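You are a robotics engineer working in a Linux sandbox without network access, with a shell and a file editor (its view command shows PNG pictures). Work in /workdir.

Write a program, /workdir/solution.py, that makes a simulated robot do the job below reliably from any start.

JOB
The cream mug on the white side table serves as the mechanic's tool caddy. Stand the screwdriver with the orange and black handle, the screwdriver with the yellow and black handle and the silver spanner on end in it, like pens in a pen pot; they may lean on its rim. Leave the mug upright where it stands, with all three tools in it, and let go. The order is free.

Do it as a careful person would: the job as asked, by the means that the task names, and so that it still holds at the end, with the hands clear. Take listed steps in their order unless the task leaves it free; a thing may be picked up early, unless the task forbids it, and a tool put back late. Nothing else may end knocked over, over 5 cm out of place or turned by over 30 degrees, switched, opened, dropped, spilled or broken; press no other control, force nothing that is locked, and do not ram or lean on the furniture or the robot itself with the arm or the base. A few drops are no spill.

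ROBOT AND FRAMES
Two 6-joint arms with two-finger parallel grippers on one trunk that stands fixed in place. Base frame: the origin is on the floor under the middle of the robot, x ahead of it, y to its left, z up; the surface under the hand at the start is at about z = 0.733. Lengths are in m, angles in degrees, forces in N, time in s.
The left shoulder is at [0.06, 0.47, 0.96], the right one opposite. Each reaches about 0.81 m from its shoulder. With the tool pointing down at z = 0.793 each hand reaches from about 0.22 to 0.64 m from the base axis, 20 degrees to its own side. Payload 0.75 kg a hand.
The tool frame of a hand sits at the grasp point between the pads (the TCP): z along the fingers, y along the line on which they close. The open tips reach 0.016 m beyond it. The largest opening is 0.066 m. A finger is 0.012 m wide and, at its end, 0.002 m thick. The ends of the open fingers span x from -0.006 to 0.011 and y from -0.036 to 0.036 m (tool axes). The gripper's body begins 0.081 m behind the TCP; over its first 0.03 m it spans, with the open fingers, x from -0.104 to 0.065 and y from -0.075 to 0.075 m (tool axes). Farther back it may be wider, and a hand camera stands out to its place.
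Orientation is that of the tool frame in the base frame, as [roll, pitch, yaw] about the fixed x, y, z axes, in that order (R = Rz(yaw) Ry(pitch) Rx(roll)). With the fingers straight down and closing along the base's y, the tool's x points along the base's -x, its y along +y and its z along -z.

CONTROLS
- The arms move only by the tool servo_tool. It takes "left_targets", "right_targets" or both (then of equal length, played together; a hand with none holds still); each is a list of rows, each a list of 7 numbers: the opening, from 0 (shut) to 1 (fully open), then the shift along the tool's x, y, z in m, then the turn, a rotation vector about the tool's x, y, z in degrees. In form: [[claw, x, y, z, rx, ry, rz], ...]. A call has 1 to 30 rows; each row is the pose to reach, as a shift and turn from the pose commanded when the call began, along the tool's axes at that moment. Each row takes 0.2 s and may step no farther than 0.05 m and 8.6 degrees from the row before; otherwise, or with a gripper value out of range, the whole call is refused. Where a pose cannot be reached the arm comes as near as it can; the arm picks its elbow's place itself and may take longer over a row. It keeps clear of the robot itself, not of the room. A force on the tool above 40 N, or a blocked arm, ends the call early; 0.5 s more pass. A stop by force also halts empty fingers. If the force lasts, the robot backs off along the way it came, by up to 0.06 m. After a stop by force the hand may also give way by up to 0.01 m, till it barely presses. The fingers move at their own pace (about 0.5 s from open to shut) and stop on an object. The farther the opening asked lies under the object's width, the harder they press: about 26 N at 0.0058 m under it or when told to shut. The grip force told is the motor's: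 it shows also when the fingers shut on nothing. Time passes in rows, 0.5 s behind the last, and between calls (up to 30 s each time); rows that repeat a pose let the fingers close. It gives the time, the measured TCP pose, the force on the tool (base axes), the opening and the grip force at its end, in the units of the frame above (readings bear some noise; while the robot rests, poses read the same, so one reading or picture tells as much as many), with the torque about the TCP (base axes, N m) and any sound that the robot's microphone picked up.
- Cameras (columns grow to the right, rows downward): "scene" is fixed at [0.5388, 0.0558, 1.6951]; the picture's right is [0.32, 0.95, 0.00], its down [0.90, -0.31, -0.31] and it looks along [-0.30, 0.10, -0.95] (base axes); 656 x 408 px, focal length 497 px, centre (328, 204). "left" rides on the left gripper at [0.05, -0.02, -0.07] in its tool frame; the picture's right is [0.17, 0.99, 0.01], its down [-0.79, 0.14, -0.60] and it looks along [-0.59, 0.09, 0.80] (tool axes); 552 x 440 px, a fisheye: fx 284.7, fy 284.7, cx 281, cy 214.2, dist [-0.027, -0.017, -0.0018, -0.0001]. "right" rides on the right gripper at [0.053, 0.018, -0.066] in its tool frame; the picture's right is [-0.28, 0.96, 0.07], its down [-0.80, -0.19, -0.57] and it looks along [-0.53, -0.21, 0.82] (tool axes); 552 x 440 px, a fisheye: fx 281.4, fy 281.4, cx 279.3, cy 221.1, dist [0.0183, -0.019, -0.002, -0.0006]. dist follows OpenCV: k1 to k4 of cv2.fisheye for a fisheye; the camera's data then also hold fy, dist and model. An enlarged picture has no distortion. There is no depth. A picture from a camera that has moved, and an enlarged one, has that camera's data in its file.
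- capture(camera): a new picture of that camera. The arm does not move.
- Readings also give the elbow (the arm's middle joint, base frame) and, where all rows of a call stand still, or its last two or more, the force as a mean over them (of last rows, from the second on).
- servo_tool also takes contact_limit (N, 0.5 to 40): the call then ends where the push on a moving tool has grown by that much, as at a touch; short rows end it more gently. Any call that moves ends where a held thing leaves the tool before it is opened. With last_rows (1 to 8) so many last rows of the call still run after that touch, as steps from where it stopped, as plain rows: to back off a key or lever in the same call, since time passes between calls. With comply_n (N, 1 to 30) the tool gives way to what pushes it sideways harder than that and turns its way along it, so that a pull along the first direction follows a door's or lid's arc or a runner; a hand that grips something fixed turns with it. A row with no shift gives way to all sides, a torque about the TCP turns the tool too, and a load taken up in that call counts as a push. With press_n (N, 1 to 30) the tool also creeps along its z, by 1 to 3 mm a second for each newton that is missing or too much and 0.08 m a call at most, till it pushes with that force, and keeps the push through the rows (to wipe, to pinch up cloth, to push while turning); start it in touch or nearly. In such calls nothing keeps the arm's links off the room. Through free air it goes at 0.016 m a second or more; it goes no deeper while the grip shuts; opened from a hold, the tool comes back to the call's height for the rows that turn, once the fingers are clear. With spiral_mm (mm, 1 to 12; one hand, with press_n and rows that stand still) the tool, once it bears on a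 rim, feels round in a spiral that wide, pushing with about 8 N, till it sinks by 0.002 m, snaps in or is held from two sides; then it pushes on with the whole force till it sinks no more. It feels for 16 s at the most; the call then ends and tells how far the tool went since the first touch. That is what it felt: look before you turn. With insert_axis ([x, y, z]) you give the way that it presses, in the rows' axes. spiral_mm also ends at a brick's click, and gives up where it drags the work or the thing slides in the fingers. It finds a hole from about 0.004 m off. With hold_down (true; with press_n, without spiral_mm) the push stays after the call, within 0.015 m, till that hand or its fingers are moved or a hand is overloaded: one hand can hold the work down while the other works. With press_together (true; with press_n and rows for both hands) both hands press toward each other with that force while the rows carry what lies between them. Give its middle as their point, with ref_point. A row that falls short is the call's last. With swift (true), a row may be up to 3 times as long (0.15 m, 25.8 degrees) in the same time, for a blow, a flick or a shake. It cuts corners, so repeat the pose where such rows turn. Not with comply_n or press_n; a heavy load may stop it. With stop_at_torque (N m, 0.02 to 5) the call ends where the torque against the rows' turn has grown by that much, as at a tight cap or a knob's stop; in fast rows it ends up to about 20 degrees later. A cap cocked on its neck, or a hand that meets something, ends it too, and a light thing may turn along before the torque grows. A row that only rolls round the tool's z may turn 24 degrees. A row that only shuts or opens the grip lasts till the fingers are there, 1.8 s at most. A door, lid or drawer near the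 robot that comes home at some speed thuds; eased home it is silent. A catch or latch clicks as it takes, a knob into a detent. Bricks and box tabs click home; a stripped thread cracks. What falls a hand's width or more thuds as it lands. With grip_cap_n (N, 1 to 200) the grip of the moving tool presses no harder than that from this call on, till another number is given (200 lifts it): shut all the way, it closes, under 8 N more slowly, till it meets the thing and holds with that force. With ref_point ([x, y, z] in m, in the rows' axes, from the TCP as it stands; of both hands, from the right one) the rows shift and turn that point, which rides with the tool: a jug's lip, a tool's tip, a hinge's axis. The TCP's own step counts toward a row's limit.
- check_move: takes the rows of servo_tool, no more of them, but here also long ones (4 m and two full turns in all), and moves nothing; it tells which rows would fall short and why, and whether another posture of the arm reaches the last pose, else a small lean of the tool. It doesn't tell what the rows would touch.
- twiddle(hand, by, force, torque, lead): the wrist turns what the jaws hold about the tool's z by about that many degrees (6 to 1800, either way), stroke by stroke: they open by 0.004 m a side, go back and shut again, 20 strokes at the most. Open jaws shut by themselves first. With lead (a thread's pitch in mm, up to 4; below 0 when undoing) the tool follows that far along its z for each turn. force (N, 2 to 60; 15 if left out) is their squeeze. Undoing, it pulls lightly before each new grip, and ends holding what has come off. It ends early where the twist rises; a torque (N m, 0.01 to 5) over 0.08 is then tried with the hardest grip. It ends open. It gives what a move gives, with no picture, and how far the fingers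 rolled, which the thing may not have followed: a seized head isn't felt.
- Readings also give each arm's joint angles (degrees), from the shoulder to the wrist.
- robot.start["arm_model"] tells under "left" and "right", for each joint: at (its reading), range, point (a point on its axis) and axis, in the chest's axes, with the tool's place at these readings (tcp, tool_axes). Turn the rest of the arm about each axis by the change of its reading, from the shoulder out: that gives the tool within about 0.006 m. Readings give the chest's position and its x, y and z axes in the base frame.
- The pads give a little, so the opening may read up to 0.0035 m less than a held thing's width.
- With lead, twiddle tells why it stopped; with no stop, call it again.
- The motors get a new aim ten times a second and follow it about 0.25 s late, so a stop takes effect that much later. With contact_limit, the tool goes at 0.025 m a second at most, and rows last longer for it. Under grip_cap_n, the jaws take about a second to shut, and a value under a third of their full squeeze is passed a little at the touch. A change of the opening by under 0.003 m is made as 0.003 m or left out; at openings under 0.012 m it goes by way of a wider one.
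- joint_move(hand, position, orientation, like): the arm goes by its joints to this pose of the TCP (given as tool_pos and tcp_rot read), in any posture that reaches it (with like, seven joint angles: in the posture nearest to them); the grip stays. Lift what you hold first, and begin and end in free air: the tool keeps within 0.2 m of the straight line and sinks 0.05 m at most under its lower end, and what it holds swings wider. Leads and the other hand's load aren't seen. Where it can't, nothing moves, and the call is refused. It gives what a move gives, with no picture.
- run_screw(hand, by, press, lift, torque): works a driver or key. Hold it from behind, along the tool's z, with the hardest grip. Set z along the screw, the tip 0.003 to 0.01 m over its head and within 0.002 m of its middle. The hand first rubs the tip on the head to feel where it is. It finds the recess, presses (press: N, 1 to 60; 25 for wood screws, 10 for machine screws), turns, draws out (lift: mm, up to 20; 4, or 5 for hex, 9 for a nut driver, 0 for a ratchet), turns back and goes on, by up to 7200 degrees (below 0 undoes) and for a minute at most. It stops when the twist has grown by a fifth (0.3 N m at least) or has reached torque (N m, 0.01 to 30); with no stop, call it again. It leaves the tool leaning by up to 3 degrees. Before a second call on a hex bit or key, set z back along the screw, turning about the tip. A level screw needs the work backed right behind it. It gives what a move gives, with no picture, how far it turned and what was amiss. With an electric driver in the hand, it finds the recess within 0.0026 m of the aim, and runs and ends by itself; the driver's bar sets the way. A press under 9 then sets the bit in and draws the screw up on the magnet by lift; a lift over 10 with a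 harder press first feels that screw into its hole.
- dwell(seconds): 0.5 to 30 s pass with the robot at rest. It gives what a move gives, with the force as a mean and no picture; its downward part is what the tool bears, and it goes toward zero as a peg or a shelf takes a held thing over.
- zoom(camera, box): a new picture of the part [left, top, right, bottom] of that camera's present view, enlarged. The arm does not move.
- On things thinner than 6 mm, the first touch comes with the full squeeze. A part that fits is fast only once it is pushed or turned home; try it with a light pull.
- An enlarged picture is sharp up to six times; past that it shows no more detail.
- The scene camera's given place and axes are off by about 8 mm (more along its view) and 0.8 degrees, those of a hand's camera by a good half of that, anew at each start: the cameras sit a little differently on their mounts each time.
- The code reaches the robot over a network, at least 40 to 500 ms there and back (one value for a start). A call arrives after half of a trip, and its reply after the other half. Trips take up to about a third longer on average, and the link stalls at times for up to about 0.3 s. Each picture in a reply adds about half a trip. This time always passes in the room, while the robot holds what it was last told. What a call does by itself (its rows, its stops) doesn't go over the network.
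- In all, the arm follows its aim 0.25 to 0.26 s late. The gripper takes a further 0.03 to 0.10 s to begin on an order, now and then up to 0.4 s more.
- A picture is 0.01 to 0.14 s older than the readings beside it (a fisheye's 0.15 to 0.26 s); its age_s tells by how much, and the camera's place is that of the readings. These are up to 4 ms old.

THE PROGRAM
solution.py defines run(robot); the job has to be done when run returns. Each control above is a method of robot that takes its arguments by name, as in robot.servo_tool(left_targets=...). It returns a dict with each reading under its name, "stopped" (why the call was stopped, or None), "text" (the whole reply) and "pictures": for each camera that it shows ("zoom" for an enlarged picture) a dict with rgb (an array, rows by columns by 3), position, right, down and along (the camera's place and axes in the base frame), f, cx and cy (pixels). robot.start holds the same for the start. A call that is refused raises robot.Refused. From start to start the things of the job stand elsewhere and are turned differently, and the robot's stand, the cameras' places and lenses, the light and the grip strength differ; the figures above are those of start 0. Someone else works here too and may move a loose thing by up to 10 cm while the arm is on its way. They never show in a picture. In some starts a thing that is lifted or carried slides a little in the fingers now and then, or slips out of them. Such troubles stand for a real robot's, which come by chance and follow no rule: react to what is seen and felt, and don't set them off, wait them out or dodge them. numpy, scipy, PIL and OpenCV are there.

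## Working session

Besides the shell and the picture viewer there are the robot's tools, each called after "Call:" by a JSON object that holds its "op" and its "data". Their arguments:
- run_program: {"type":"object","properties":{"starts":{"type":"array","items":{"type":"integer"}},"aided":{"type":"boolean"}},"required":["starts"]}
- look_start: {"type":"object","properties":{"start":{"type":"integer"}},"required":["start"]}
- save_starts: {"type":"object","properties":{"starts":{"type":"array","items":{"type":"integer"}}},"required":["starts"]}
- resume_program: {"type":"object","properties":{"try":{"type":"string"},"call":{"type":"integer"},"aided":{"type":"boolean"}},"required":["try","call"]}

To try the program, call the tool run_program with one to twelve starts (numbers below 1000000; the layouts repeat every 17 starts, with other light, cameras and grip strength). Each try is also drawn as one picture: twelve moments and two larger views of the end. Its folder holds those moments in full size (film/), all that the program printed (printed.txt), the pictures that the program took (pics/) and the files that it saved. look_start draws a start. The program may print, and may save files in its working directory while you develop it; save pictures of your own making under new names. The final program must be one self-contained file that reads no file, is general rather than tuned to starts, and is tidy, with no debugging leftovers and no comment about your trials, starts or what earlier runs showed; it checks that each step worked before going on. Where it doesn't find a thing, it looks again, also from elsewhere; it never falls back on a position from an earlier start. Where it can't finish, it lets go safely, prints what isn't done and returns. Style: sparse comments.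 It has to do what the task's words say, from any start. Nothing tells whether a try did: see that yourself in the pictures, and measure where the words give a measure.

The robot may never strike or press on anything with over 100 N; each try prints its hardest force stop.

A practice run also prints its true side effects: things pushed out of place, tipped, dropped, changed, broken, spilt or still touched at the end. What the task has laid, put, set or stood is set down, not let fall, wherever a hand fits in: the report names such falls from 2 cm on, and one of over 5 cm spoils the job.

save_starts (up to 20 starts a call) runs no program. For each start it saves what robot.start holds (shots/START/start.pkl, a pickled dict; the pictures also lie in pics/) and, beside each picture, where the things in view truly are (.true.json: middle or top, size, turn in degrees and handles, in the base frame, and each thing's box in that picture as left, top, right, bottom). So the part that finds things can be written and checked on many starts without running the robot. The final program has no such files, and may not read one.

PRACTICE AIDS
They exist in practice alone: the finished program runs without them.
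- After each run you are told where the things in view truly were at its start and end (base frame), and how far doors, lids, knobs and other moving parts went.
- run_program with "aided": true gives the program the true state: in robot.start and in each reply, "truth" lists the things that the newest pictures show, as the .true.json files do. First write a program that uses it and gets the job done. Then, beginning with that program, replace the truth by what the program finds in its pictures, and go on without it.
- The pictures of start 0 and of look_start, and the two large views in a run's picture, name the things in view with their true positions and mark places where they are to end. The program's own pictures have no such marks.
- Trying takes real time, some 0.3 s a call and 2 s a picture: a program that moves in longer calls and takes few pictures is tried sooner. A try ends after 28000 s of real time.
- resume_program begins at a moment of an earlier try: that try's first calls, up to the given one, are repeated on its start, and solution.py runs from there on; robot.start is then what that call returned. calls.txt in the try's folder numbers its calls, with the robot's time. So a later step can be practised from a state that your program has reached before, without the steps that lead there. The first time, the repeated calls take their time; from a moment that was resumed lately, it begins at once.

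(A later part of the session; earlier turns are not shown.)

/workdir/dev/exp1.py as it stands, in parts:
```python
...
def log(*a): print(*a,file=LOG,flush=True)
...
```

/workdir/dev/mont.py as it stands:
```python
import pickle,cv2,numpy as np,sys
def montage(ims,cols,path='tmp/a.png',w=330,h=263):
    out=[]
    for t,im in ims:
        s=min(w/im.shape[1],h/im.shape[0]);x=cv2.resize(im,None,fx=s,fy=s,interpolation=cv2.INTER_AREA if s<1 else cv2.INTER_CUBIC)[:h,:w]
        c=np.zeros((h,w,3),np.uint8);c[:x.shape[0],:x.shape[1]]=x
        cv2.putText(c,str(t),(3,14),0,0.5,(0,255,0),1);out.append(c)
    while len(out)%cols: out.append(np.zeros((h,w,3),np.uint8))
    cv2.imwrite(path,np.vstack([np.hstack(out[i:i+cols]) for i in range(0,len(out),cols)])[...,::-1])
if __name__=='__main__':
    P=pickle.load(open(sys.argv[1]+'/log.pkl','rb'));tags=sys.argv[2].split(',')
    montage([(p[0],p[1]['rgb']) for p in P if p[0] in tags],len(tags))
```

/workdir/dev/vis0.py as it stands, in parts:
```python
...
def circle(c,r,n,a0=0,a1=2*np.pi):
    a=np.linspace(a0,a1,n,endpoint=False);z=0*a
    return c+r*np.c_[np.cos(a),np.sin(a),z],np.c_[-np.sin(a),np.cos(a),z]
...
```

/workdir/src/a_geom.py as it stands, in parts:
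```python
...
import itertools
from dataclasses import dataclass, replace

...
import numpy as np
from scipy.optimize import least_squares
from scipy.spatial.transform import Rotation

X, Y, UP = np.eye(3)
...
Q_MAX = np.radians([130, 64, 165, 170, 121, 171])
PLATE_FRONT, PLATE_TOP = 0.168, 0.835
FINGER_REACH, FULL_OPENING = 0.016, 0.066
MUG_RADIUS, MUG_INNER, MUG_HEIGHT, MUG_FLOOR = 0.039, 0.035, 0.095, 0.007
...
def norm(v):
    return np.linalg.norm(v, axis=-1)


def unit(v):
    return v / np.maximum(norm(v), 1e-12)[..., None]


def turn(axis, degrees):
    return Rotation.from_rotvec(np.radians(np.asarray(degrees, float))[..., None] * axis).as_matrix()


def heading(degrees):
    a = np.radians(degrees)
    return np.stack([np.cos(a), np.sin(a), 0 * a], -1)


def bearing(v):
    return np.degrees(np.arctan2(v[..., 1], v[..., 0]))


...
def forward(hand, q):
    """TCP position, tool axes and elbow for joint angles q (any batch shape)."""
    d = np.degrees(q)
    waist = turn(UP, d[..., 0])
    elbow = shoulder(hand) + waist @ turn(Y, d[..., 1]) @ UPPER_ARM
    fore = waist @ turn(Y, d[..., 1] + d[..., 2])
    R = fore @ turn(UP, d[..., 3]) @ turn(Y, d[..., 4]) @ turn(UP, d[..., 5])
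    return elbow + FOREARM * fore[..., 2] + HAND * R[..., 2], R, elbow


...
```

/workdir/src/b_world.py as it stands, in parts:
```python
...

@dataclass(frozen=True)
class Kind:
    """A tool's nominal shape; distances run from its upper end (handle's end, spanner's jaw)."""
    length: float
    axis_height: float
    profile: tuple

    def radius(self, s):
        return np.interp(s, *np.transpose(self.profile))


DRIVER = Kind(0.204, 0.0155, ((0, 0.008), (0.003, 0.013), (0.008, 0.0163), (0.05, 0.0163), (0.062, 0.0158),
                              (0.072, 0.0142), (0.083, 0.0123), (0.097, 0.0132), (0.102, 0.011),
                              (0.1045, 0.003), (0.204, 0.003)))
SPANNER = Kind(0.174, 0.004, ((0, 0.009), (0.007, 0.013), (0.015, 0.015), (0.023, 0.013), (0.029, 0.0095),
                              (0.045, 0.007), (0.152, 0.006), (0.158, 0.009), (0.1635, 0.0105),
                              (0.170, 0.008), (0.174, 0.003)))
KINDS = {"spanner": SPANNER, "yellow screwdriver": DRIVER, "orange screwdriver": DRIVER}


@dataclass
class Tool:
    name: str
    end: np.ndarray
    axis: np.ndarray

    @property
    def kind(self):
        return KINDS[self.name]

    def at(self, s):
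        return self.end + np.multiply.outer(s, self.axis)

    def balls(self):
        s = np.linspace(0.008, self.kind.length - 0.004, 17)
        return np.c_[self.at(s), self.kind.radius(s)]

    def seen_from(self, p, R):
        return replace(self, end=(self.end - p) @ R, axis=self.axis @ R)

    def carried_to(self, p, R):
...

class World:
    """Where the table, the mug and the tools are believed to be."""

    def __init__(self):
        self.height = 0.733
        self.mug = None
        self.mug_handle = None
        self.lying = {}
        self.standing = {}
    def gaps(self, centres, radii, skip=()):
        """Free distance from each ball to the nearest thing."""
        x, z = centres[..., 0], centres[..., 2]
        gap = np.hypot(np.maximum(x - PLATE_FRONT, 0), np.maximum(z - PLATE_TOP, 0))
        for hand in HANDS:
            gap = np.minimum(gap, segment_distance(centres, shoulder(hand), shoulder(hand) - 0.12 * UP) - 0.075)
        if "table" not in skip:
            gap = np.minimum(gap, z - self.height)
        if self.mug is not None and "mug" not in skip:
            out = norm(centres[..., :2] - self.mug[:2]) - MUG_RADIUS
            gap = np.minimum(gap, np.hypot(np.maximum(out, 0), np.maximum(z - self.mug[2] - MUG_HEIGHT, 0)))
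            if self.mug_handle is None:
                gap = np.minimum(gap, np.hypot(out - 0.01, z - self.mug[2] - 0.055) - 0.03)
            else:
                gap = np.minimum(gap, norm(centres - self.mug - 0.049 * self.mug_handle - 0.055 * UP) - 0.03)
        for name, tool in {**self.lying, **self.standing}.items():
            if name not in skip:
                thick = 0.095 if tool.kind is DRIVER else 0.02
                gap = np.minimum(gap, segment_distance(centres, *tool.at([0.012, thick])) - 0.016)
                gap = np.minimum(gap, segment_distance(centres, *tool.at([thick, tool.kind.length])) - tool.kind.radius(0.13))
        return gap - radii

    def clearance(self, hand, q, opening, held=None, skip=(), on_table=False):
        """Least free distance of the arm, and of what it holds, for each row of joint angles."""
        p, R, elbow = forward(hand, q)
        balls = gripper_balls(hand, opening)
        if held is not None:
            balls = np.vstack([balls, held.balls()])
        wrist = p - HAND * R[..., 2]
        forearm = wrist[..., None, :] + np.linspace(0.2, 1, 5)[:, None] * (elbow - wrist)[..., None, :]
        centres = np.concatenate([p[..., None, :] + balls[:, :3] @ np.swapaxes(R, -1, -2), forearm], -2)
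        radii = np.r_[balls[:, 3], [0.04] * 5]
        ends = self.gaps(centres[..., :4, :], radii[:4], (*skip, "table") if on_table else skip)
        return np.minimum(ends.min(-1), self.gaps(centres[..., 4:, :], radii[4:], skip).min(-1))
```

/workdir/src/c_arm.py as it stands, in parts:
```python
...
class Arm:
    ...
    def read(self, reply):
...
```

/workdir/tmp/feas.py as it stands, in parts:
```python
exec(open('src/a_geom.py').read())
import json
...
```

View /workdir/tmp/a.png

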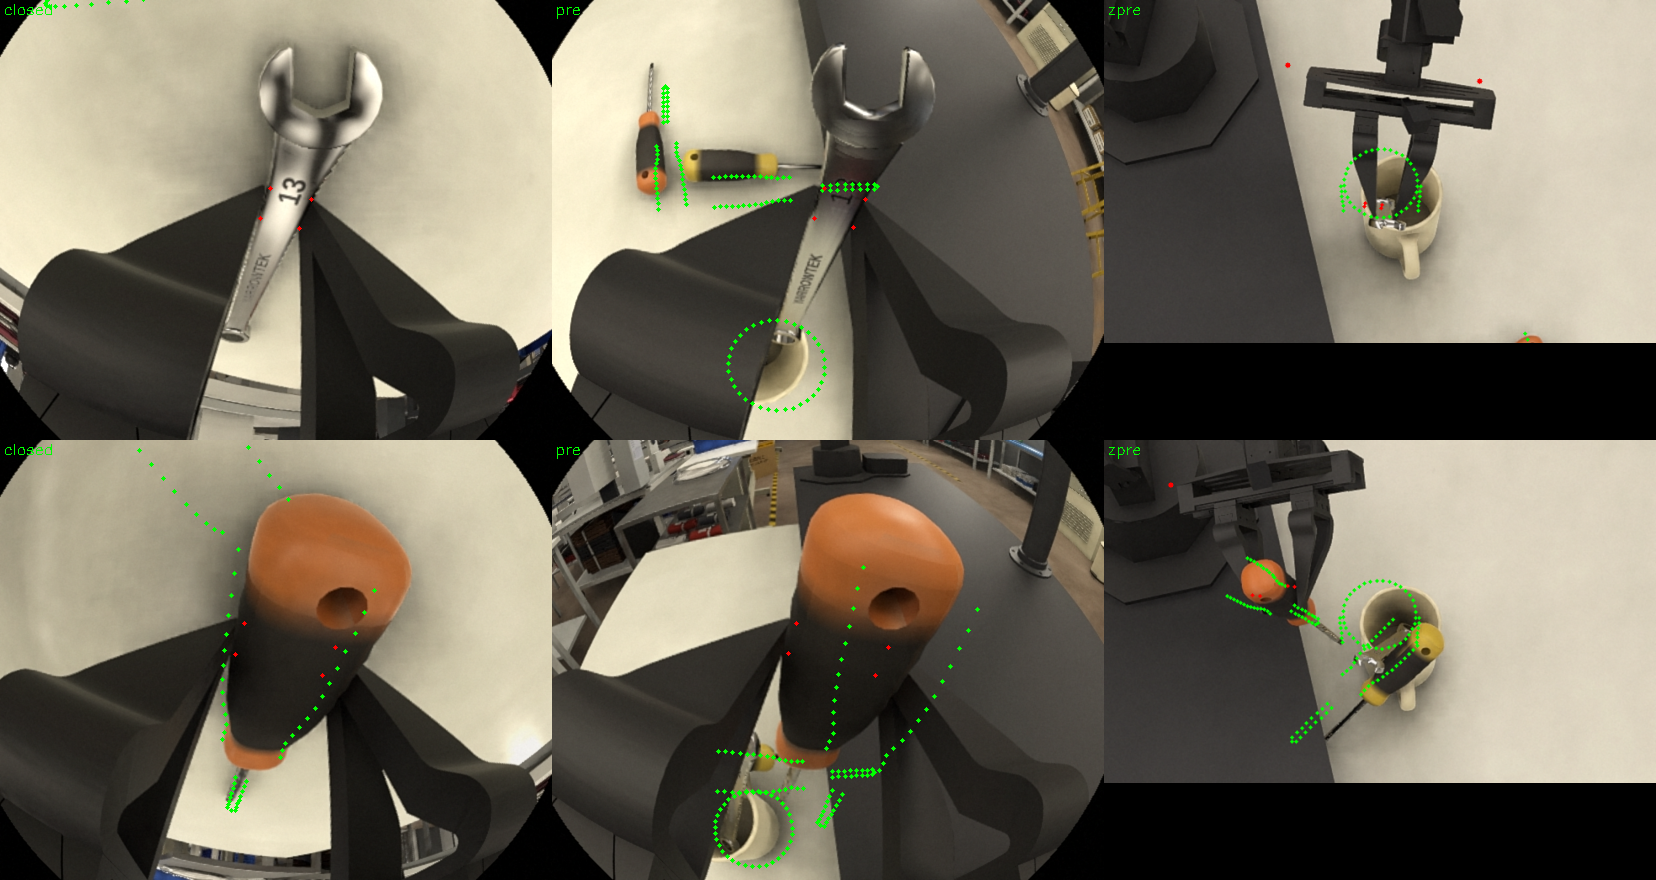

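```bash
cd /workdir; python3 - <<'EOF'
s=open('src/b_world.py').read()
a=s.index('@dataclass\nclass Tool');b=s.index('class World')
s=s[:a]+'''@dataclass
class Tool:
    """A tool's upper end and its axes: toward the tip, across, and out of its face. May be a batch."""
    name: str
    end: np.ndarray
    axes: np.ndarray

    @property
    def kind(self):
        return KINDS[self.name]

    @property
    def axis(self):
        return self.axes[..., 0]

    @property
    def tip(self):
        return self.at(self.kind.length)

    def at(self, s):
        return self.end + s * self.axis

    def along(self, s):
        return self.end[..., None, :] + np.asarray(s)[:, None] * self.axis[..., None, :]

    def balls(self):
        s = np.linspace(0.008, self.kind.length - 0.004, 17)
        return self.along(s), self.kind.radius(s)

    def __getitem__(self, i):
        return Tool(self.name, self.end[i], self.axes[i])

    def seen_from(self, p, R):
        back = np.swapaxes(R, -1, -2)
        return Tool(self.name, apply(back, self.end - p), back @ self.axes)

    def carried_to(self, p, R):
        return Tool(self.name, p + apply(R, self.end), R @ self.axes)

    def varied(self, x, about):
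        """Shifted by x[:3] along its own axes, then swung by x[3] and pitched by x[4] degrees."""
        axes = self.axes @ turn(UP, x[..., 3]) @ turn(Y, x[..., 4])
        return Tool(self.name, self.at(about) + apply(self.axes, x[..., :3]) - about * axes[..., 0], axes)


def flat_tool(name, middle, yaw, table):
    kind = KINDS[name]
    middle = middle[..., :1] * X + middle[..., 1:2] * Y + (table + kind.axis_height) * UP
    return Tool(name, middle - kind.length / 2 * heading(yaw), turn(UP, yaw))


def leaning_tool(name, foot, rest):
    """The tool with its tip at foot that passes through the point rest, face up."""
    axis = unit(foot - rest)
    across = unit(np.cross(UP, axis))
    return Tool(name, foot - KINDS[name].length * axis, np.stack([axis, across, np.cross(axis, across)], -1))


'''+s[b:]
s=s.replace("*tool.at([0.012, thick])","*tool.along([0.012, thick])").replace("*tool.at([thick, tool.kind.length])","tool.at(thick), tool.tip")
s=s.replace("np.vstack([balls, held.balls()])","np.vstack([balls, np.column_stack(held.balls())])")
open('src/b_world.py','w').write(s)
s=open('src/a_geom.py').read()
a=s.index('def turn');b=s.index('def heading')
s=s[:a]+'''def turn(axis, degrees):
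    a = np.radians(np.asarray(degrees, float))[..., None, None]
    K = np.cross(np.eye(3), axis)
    return np.eye(3) + np.sin(a) * K + (1 - np.cos(a)) * (K @ K)


def apply(R, v):
    return (R @ v[..., None])[..., 0]


'''+s[b:]
s=s.replace("from dataclasses import dataclass, replace","from dataclasses import dataclass").replace("from scipy.optimize import least_squares\n","")
open('src/a_geom.py','w').write(s)
EOF
cat > src/d_view.py <<'EOF'
# ---------------------------------------------------------------- pictures

def ramp(x, zero, one):
    return np.clip((x - zero) / (one - zero), 0, 1)


def blur(image, sigma):
    return cv2.GaussianBlur(image, (0, 0), sigma)


def lookup(image, pixels):
    grid = pixels.reshape(-1, pixels.shape[-2], 2).astype(np.float32)
    return cv2.remap(image, grid, None, cv2.INTER_LINEAR).reshape(pixels.shape[:-1] + image.shape[2:])


class View:
    """One picture with its camera, its edges, and its colours relative to the white table."""

    def __init__(self, picture, white=None):
        self.eye = np.array(picture["position"], float)
        self.axes = Rotation.from_matrix(np.column_stack([picture[k] for k in ("right", "down", "along")])).as_matrix()
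        self.focal = np.array([picture["f"], picture.get("fy", picture["f"])])
        self.centre = np.array([picture["cx"], picture["cy"]]) - 0.5
        self.fisheye = picture["dist"] if picture.get("model") == "fisheye" else None
        rgb = blur(picture["rgb"].astype(np.float32), 0.7)
        self.size = np.array(rgb.shape[1::-1])
        self.white = self.table_colour(rgb) if white is None else white
        self.layers, self.blurred = {}, {}
        self.find_colours(rgb / self.white)
        self.find_edges(rgb / self.white)

    def bend(self, angle):
        return angle * np.polyval([*self.fisheye[::-1], 1], np.minimum(angle, 1.3) ** 2)

    def project(self, points):
        d = (points - self.eye) @ self.axes
        if self.fisheye is None:
            scale = 1 / np.maximum(d[..., 2], 1e-4)
        else:
            off = np.hypot(d[..., 0], d[..., 1]) + 1e-9
            scale = self.bend(np.arctan2(off, d[..., 2])) / off
        return d[..., :2] * scale[..., None] * self.focal + self.centre

    def rays(self, pixels):
        xy = (pixels - self.centre) / self.focal
        angles = np.linspace(0, 1.3, 200)
        angle = np.arctan(norm(xy)) if self.fisheye is None else np.interp(norm(xy), self.bend(angles), angles)
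        return np.concatenate([unit(xy) * np.sin(angle)[..., None], np.cos(angle)[..., None]], -1) @ self.axes.T

    def on_plane(self, pixels, z):
        rays = self.rays(pixels)
        return self.eye + rays * (z - self.eye[2]) / np.minimum(rays[..., 2:], -1e-3)

    def shows(self, points, border=2):
        pixels = self.project(points)
        return np.all((pixels > border) & (pixels < self.size - border), -1)

    def table_colour(self, rgb):
        pixels = np.mgrid[2:self.size[0]:4, 2:self.size[1]:4].reshape(2, -1).T
        x, y, _ = self.on_plane(pixels, TABLE_GUESS).T
        inside = (x > 0.25) & (x < 0.62) & (np.abs(y) < 0.5)
        colours = rgb[pixels[:, 1], pixels[:, 0]][inside if inside.sum() > 200 else slice(None)]
        low, high = np.percentile(colours.sum(1), [65, 92])
        return np.maximum(np.median(colours[(colours.sum(1) >= low) & (colours.sum(1) <= high)], 0), 1)

    def find_colours(self, rgb):
        red, green, blue = np.moveaxis(rgb, -1, 0)
        light = rgb.max(-1)
        warmth = (red - blue) / (red + 0.08)
        hue = (green - blue) / np.maximum(red - blue, 0.02)
        vivid = ramp(warmth, 0.33, 0.45)
        self.layers.update({
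            "yellow screwdriver": vivid * ramp(hue, 0.5, 0.62) * ramp(hue, 1.25, 1.1),
            "orange screwdriver": vivid * ramp(hue, 0.58, 0.46) * ramp(hue, 0.03, 0.12),
            "cream": ramp(warmth, 0.05, 0.11) * ramp(warmth, 0.45, 0.35) * ramp(light, 0.2, 0.3),
            "dark": ramp(light, 0.55, 0.42) * (1 - vivid),
            "table": ramp(light, 0.55, 0.75) * ramp(np.abs(warmth), 0.13, 0.07),
            "light": light})

    def find_edges(self, rgb):
        red, green, blue = np.moveaxis(np.log(rgb + 0.15), -1, 0)
        planes = np.dstack([(red + green + blue) / 3, 2 * blur(red - green, 1), 2 * blur(blue - (red + green) / 2, 1)])
        gx, gy = cv2.Scharr(planes, -1, 1, 0) / 32, cv2.Scharr(planes, -1, 0, 1) / 32
        a, b = (gx * gx - gy * gy).sum(-1), 2 * (gx * gy).sum(-1)
        strength, angle = np.hypot(a, b) ** 0.5, np.arctan2(b, a) / 2
        self.normals = np.dstack([np.cos(angle), np.sin(angle)])
        dx, dy = np.moveaxis(self.normals * strength[..., None] * 10000, -1, 0).astype(np.int16)
        self.edges = (cv2.Canny(dx, dy, 100, 180, L2gradient=True) > 0) * ramp(strength, 0.004, 0.035)
        brighter = np.sign(gx[..., 0] * self.normals[..., 0] + gy[..., 0] * self.normals[..., 1])
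        self.layers["edge"] = np.dstack([np.cos(2 * angle), np.sin(2 * angle)]) * self.edges[..., None]
        self.layers["step"] = self.normals * (self.edges * brighter)[..., None]

    def sample(self, layer, pixels, sigma):
        if (layer, sigma) not in self.blurred:
            gain = 2.5 * sigma if layer in ("edge", "step") else 1
            self.blurred[layer, sigma] = gain * blur(self.layers[layer].astype(np.float32), sigma)
        return lookup(self.blurred[layer, sigma], pixels)

    def sigma(self, points, slack):
        """The blur in pixels that forgives slack metres at these points."""
        pixels = slack * self.focal[0] / norm(points.reshape(-1, 3).mean(0) - self.eye)
        return float(1.5 ** np.clip(np.round(np.log(pixels) / np.log(1.5)), 0, 6))

    def colour_at(self, layer, points, slack):
        return self.sample(layer, self.project(points), self.sigma(points, slack))

    def edge_at(self, points, tangents, slack, signed=False):
        """How well an edge runs along each tangent; if signed, it must be darker to its left."""
        pixels = self.project(points)
        tx, ty = np.moveaxis(unit(self.project(points + 2e-4 * tangents) - pixels), -1, 0)
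        a, b = np.moveaxis(self.sample("step" if signed else "edge", pixels, self.sigma(points, slack)), -1, 0)
        match = b * tx - a * ty if signed else a * (ty * ty - tx * tx) - 2 * b * tx * ty
        return np.tanh(1.3 * np.maximum(match, 0))

    def edge_seeds(self, z):
        """Places and bearings, on the plane at z, of the edges near the table top."""
        near_table = blur(self.layers["table"].astype(np.float32), 12) > 0.3
        rows, columns = np.nonzero((self.edges > 0.5) & near_table)
        pixels = np.c_[columns, rows].astype(float)
        points = self.on_plane(pixels, z)
        bearings = bearing(self.on_plane(pixels + self.normals[rows, columns][:, ::-1] * [1, -1], z) - points)
        keep = np.flatnonzero((points[:, 0] > 0.1) & (points[:, 0] < 0.8) & (np.abs(points[:, 1]) < 0.8))
        keep = keep[::len(keep) // 3000 + 1]
        return points[keep], bearings[keep]


def driver_match(view, tool, slack, upto=1.0):
    """How well a screwdriver's outline and colours fit the picture, from 0 to 1."""
    s = np.r_[0.0004, 0.001, 0.002, 0.004, 0.007, np.linspace(0.012, 0.08, 9), 0.087, 0.092, 0.097, 0.1, 0.1025,
              np.linspace(0.135, 0.198, 7)]
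    s = s[s < upto]
    radius = DRIVER.radius(s)
    slope = (DRIVER.radius(s + 4e-4) - DRIVER.radius(s - 4e-4)) / 8e-4
    axis, sight = tool.axis[..., None, :], (view.eye - tool.end)[..., None, :]
    ahead = (sight * axis).sum(-1)
    facing = sight - ahead[..., None] * axis
    away, facing = norm(facing), unit(facing)
    across = np.cross(axis, facing)
    cos = (radius + slope * (ahead - s)) / away
    on_outline = np.abs(cos) < 1
    cos = np.clip(cos, -1, 1)[..., None]
    outline = 0
    for side in (1, -1):
        radial = cos * facing + side * np.sqrt(1 - cos ** 2) * across
        points = tool.along(s) + radius[:, None] * radial
        tangents = unit(np.cross(radial - slope[:, None] * axis, view.eye - points))
        outline = outline + (view.edge_at(points, tangents, slack) * on_outline).sum(-1)
    outline = outline / (2 * np.maximum(on_outline.sum(-1), 10))

    def skin(layer, stations):
        middle, r = tool.along(stations), DRIVER.radius(stations)[:, None]
        points = np.concatenate([middle + r * (0.8 * facing + side * across) for side in (0.55, -0.55)], -2)
        return view.colour_at(layer, points, slack).mean(-1)

    colours = (skin(tool.name, [0.004, 0.009, 0.015]) + skin("dark", [0.027, 0.04, 0.06, 0.076])
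               + skin(tool.name, [0.089, 0.094, 0.099])) / 3
    if upto < DRIVER.length:
        return (outline + colours) / 2
    point = view.edge_at(tool.along([0.204]), across, slack) + view.colour_at("dark", tool.along([0.197]), slack)
    return 0.5 * outline + 0.42 * colours + 0.04 * point[..., 0]


def spanner_outline():
    """Points and tangents of the spanner's upper face in its own axes."""
    def arc(x, radius, z, degrees):
        return [x, 0, z] + radius * heading(np.array(degrees)), heading(np.array(degrees) + 90)

    def line(a, b, count):
        return np.linspace(a, b, count), np.tile(unit(np.subtract(b, a)), (count, 1))

    parts = [arc(0.1635, 0.0073, 0.004, range(0, 360, 45)), arc(0.1635, 0.0105, 0.003, range(-100, 101, 40)),
             arc(0.015, 0.015, 0.001, [50, 70, 90, 110, -50, -70, -90, -110])]
    for side in (1, -1):
        parts += [line([0.05, side * 0.007, 0], [0.145, side * 0.006, 0], 10),
                  line([0.031, side * 0.009, 0], [0.042, side * 0.0073, 0], 2),
                  line([0.008, side * 0.0068, 0.001], [0.013, side * 0.0068, 0.001], 2)]
    parts.append(line([0.0192, -0.002, 0.001], [0.0192, 0.002, 0.001], 2))
    return [np.vstack(column) for column in zip(*parts)]


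SPANNER_POINTS, SPANNER_TANGENTS = spanner_outline()


def spanner_match(view, tool, slack, upto=1.0):
    part = SPANNER_POINTS[:, 0] < upto
    axes = np.swapaxes(tool.axes, -1, -2)
    outline = view.edge_at(tool.end[..., None, :] + SPANNER_POINTS[part] @ axes, SPANNER_TANGENTS[part] @ axes, slack)
    shank = tool.along(np.linspace(0.025, min(upto, 0.15), 8))
    painted = sum(view.colour_at(name, shank, slack) for name in KINDS if KINDS[name] is DRIVER)
    return outline.mean(-1) - 0.5 * painted.mean(-1)


def tool_match(view, tool, slack, upto=1.0):
    return (driver_match if tool.kind is DRIVER else spanner_match)(view, tool, slack, upto)


RIM = heading(np.arange(0, 360, 10))


def rim_marks(view, mug, slack):
    """For each place round the rim: does the picture show a cream rim with the shaded inside next to it?"""
    top = mug[..., None, :] + (MUG_HEIGHT - 0.001) * UP
    step = view.edge_at(top + MUG_INNER * RIM, np.cross(UP, RIM), slack, signed=True)
    cream = np.minimum(view.colour_at("cream", top + (MUG_INNER - 0.003) * RIM, slack),
                       view.colour_at("cream", top + (MUG_INNER + 0.0015) * RIM, slack) + 0.4)
    return step * cream


def search(match, guesses, steps, slacks, rivals=3):
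    """Climb match(x, slack) from the best distinct guesses; returns the best x and its match."""
    rng = np.random.default_rng(0)
    steps = np.array(steps, float)
    if not len(guesses):
        return np.zeros(len(steps)), 0.0
    values = np.concatenate([match(part, slacks[0]) for part in np.array_split(guesses, len(guesses) // 1500 + 1)])
    means = []
    for _ in range(rivals):
        means.append(guesses[values.argmax()])
        values[norm((guesses - means[-1]) / steps) < 4] = -1
    means = np.array(means)
    spread = np.tile(np.diag(steps), (rivals, 1, 1))
    for slack in np.repeat(slacks, 4):
        x = means[:, None] + rng.standard_normal((rivals, 100, spread.shape[1])) @ spread
        x += 0.04 * steps * rng.standard_normal(x.shape)
        best = np.take_along_axis(x, np.argsort(-match(x, slack))[:, :15, None], 1)
        spread = 1.2 * (best - means[:, None]) / np.sqrt(15)
        means = best.mean(1)
    values = match(means, slacks[-1])
    return means[values.argmax()], float(values.max())


def scatter(reach, count):
    return np.random.default_rng(0).uniform(-1, 1, (count, len(reach))) * reach


def find_mug(view, table):
    def match(x, slack):
        return rim_marks(view, x, slack).mean(-1) - (20 * (x[..., 2] - table)) ** 2

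    points, bearings = view.edge_seeds(table + MUG_HEIGHT)
    guesses = np.vstack([points + MUG_INNER * heading(bearings + side) - MUG_HEIGHT * UP for side in (90, -90)])
    return search(match, guesses, [0.003, 0.003, 0.003], [0.003, 0.001])


def find_lying(view, name, table):
    def tool(x):
        return flat_tool(name, x[..., :2], x[..., 2], x[..., 3:])

    def match(x, slack):
        t = tool(x)
        beside = np.concatenate([t.along([0.02, 0.06, 0.1, 0.14]) + side * t.axes[..., None, :, 1]
                                 for side in (0.03, -0.03)], -2)
        on_table = view.colour_at("table", beside, slack).mean(-1)
        return tool_match(view, t, slack) * ramp(on_table, -0.3, 0.7) - (5 * (x[..., 3] - table)) ** 2

    kind = KINDS[name]
    station = 0.045 if kind is DRIVER else 0.09
    points, bearings = view.edge_seeds(table + kind.axis_height)
    guesses = []
    for flip, side in itertools.product((0, 180), (90, -90)):
        middle = points + kind.radius(station) * heading(bearings + side) + (kind.length / 2 - station) * heading(bearings + flip)
        guesses.append(np.c_[middle[:, :2], bearings + flip, np.full(len(points), table)])
    x, value = search(match, np.vstack(guesses), [0.004, 0.004, 4, 0.004], [0.003, 0.0015, 0.001], 5)
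    return tool(x), value


def refit_tool(view, guess, about, reach, stiffness):
    """Fit a tool within reach (as in Tool.varied) of a guess; stiffness is what each full departure costs."""
    def match(x, slack):
        return tool_match(view, guess.varied(x, about), slack) - (x / reach) ** 2 @ stiffness

    steps = np.minimum(reach, [0.005, 0.003, 0.005, 2.5, 3])
    x, value = search(match, scatter(reach, 4500), steps, [0.003, 0.0015, 0.0007, 0.0007])
    return guess.varied(x, about), value


EOF
sed -i 's/^PLATE_FRONT, PLATE_TOP = 0.168, 0.835/PLATE_FRONT, PLATE_TOP = 0.168, 0.835\nTABLE_GUESS = 0.733/' src/a_geom.py
cat > dev/common.py <<'EOF'
import sys,pickle,json,time,glob
sys.path.insert(0,'/workdir/dev')
from mont import montage
for f in sorted(glob.glob('/workdir/src/*.py')): exec(compile(open(f).read(),f,'exec'))
np.set_printoptions(precision=4,suppress=True,linewidth=200)
def truth_world(T):
    w=World();names=iter(['yellow screwdriver','orange screwdriver'])
    for t in T:
        if t['name']=='rod pot': w.mug=np.array(t['top'])-0.007*UP;w.height=w.mug[2];w.mug_handle=heading(t['yaw'])
    for t in T:
        if t['name']=='spanner': w.lying['spanner']=flat_tool('spanner',np.array(t['centre']),t['yaw']+180,w.height)
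        if 'screw' in t['name']: n=next(names);w.lying[n]=flat_tool(n,np.array(t['centre']),t['yaw'],w.height)
    return w
def dots(im,v,P,c=(0,255,0),r=1):
    for u in v.project(P).reshape(-1,2):
        if np.abs(u).max()<5000: cv2.circle(im,tuple(np.round(u*4).astype(int)),r*4,c,-1,cv2.LINE_AA,2)
def draw_tool(im,v,t,c=(0,255,0),r=1):
    if t.kind is SPANNER: dots(im,v,t.end+SPANNER_POINTS@t.axes.T,c,r)
    else:
        s=np.linspace(0,0.204,35);sd=unit(np.cross(t.axis,v.eye-t.end))
        for k in (1,-1): dots(im,v,t.along(s)+k*DRIVER.radius(s)[:,None]*sd,c,r)
def draw_mug(im,v,m,c=(0,255,0),r=1): dots(im,v,m+0.094*UP+MUG_INNER*RIM,c,r)
def wrap(a): return (a+180)%360-180
EOF
cat > dev/t_scene.py <<'EOF'
exec(open('/workdir/dev/common.py').read())
for i in range(int(sys.argv[1]),int(sys.argv[2])):
    s=pickle.load(open(f'shots/{i}/start.pkl','rb'));w=truth_world(json.load(open(f'shots/{i}/pics/000_scene.true.json'))['things'])
    t0=time.time();v=View(s['pictures']['scene']);m,sc=find_mug(v,0.733)
    o=f'{i:2d} mug {sc:.2f} {((m-w.mug)[:2]*1000).round().astype(int)}'.ljust(26)
    for n in KINDS:
        t,sc=find_lying(v,n,0.733);g=w.lying[n]
        o+=f'| {n[:3]} {sc:.2f} {((t.at(0.09)-g.at(0.09))[:2]*1000).round().astype(int)} {wrap(bearing(t.axis)-bearing(g.axis)):.0f}'.ljust(28)
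    print(o,'%.1fs'%(time.time()-t0))
EOF
python3 dev/t_scene.py 0 20
```

```text
 0 mug 0.77 [-2 -8]       | spa 0.70 [-2 -6] -0       | yel 0.82 [ -5 -13] -1     | ora 0.82 [  0 -11] -1      0.7s
 1 mug 0.83 [  0 -12]     | spa 0.49 [ -1 -13] 0      | yel 0.81 [ -2 -14] 0      | ora 0.81 [  1 -12] -0      0.6s
 2 mug 0.85 [ 9 -5]       | spa 0.80 [ 9 -6] -0       | yel 0.79 [  4 -10] 1      | ora 0.79 [  9 -13] -0      0.5s
 3 mug 0.68 [-7  8]       | spa 0.75 [-6 11] 1        | yel 0.85 [-3  2] -0       | ora 0.76 [-1  3] 0         0.7s
 4 mug 0.85 [ 18 -12]     | spa 0.75 [ 21 -15] -0     | yel 0.46 [ 19 -11] -1     | ora 0.34 [ -4 544] -7      0.5s
 5 mug 0.77 [-8  3]       | spa 0.77 [-7  2] -1       | yel 0.79 [-2 -1] -0       | ora 0.82 [-3 -5] 1         0.5s
 6 mug 0.45 [-12  13]     | spa 0.81 [-13  12] -0     | yel 0.74 [-14  10] -0     | ora 0.62 [-21 -65] -177    0.5s
 7 mug 0.85 [ -6 -11]     | spa 0.70 [-11  -8] 1      | yel 0.72 [ -6 -14] -1     | ora 0.82 [-7 -9] 2         0.6s
 8 mug 0.84 [-25  -1]     | spa 0.44 [ -58 -500] -174 | yel 0.59 [-29   3] -4     | ora 0.62 [-24   3] -0      0.5s
 9 mug 0.83 [-17 -19]     | spa 0.79 [-14 -16] -0     | yel 0.86 [-17 -15] -1     | ora 0.66 [-16 -18] -1      0.6s
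10 mug 0.85 [-14  -9]     | spa 0.75 [-10  -8] -1     | yel 0.79 [-14 -11] -1     | ora 0.80 [-13 -13] -1      0.6s
11 mug 0.84 [ 6 10]       | spa 0.75 [ 9 13] 0        | yel 0.77 [6 5] -1         | ora 0.79 [8 9] -0          0.6s
12 mug 0.83 [2 7]         | spa 0.68 [1 8] 0          | yel 0.72 [-1  7] -1       | ora 0.80 [2 9] -0          0.6s
13 mug 0.83 [ 8 -9]       | spa 0.66 [ 12 -13] 0      | yel 0.56 [266  15] -130   | ora 0.80 [  7 -16] -1      0.6s
14 mug 0.86 [-7  9]       | spa 0.76 [-9 12] -0       | yel 0.77 [-2  9] -1       | ora 0.54 [-184  -23] -130  0.6s
15 mug 0.82 [15 -3]       | spa 0.65 [19 -4] -1       | yel 0.77 [16  1] -2       | ora 0.74 [19 -3] -2        0.6s
16 mug 0.61 [ 6 -7]       | spa 0.71 [ 6 -9] 0        | yel 0.74 [  3 -13] -1     | ora 0.77 [  4 -12] -1      0.5s
17 mug 0.86 [-1 -9]       | spa 0.79 [-1 -9] 1        | yel 0.78 [ 3 -9] -0       | ora 0.79 [ 4 -9] 0         0.6s
18 mug 0.84 [-8  2]       | spa 0.71 [-6  1] -0       | yel 0.75 [-14  -4] 1      | ora 0.79 [-10  -3] -1      0.5s
19 mug 0.84 [ -3 -14]     | spa 0.77 [ -5 -15] 0      | yel 0.66 [ -8 -12] -1     | ora 0.83 [ -3 -13] -0      0.6s
```

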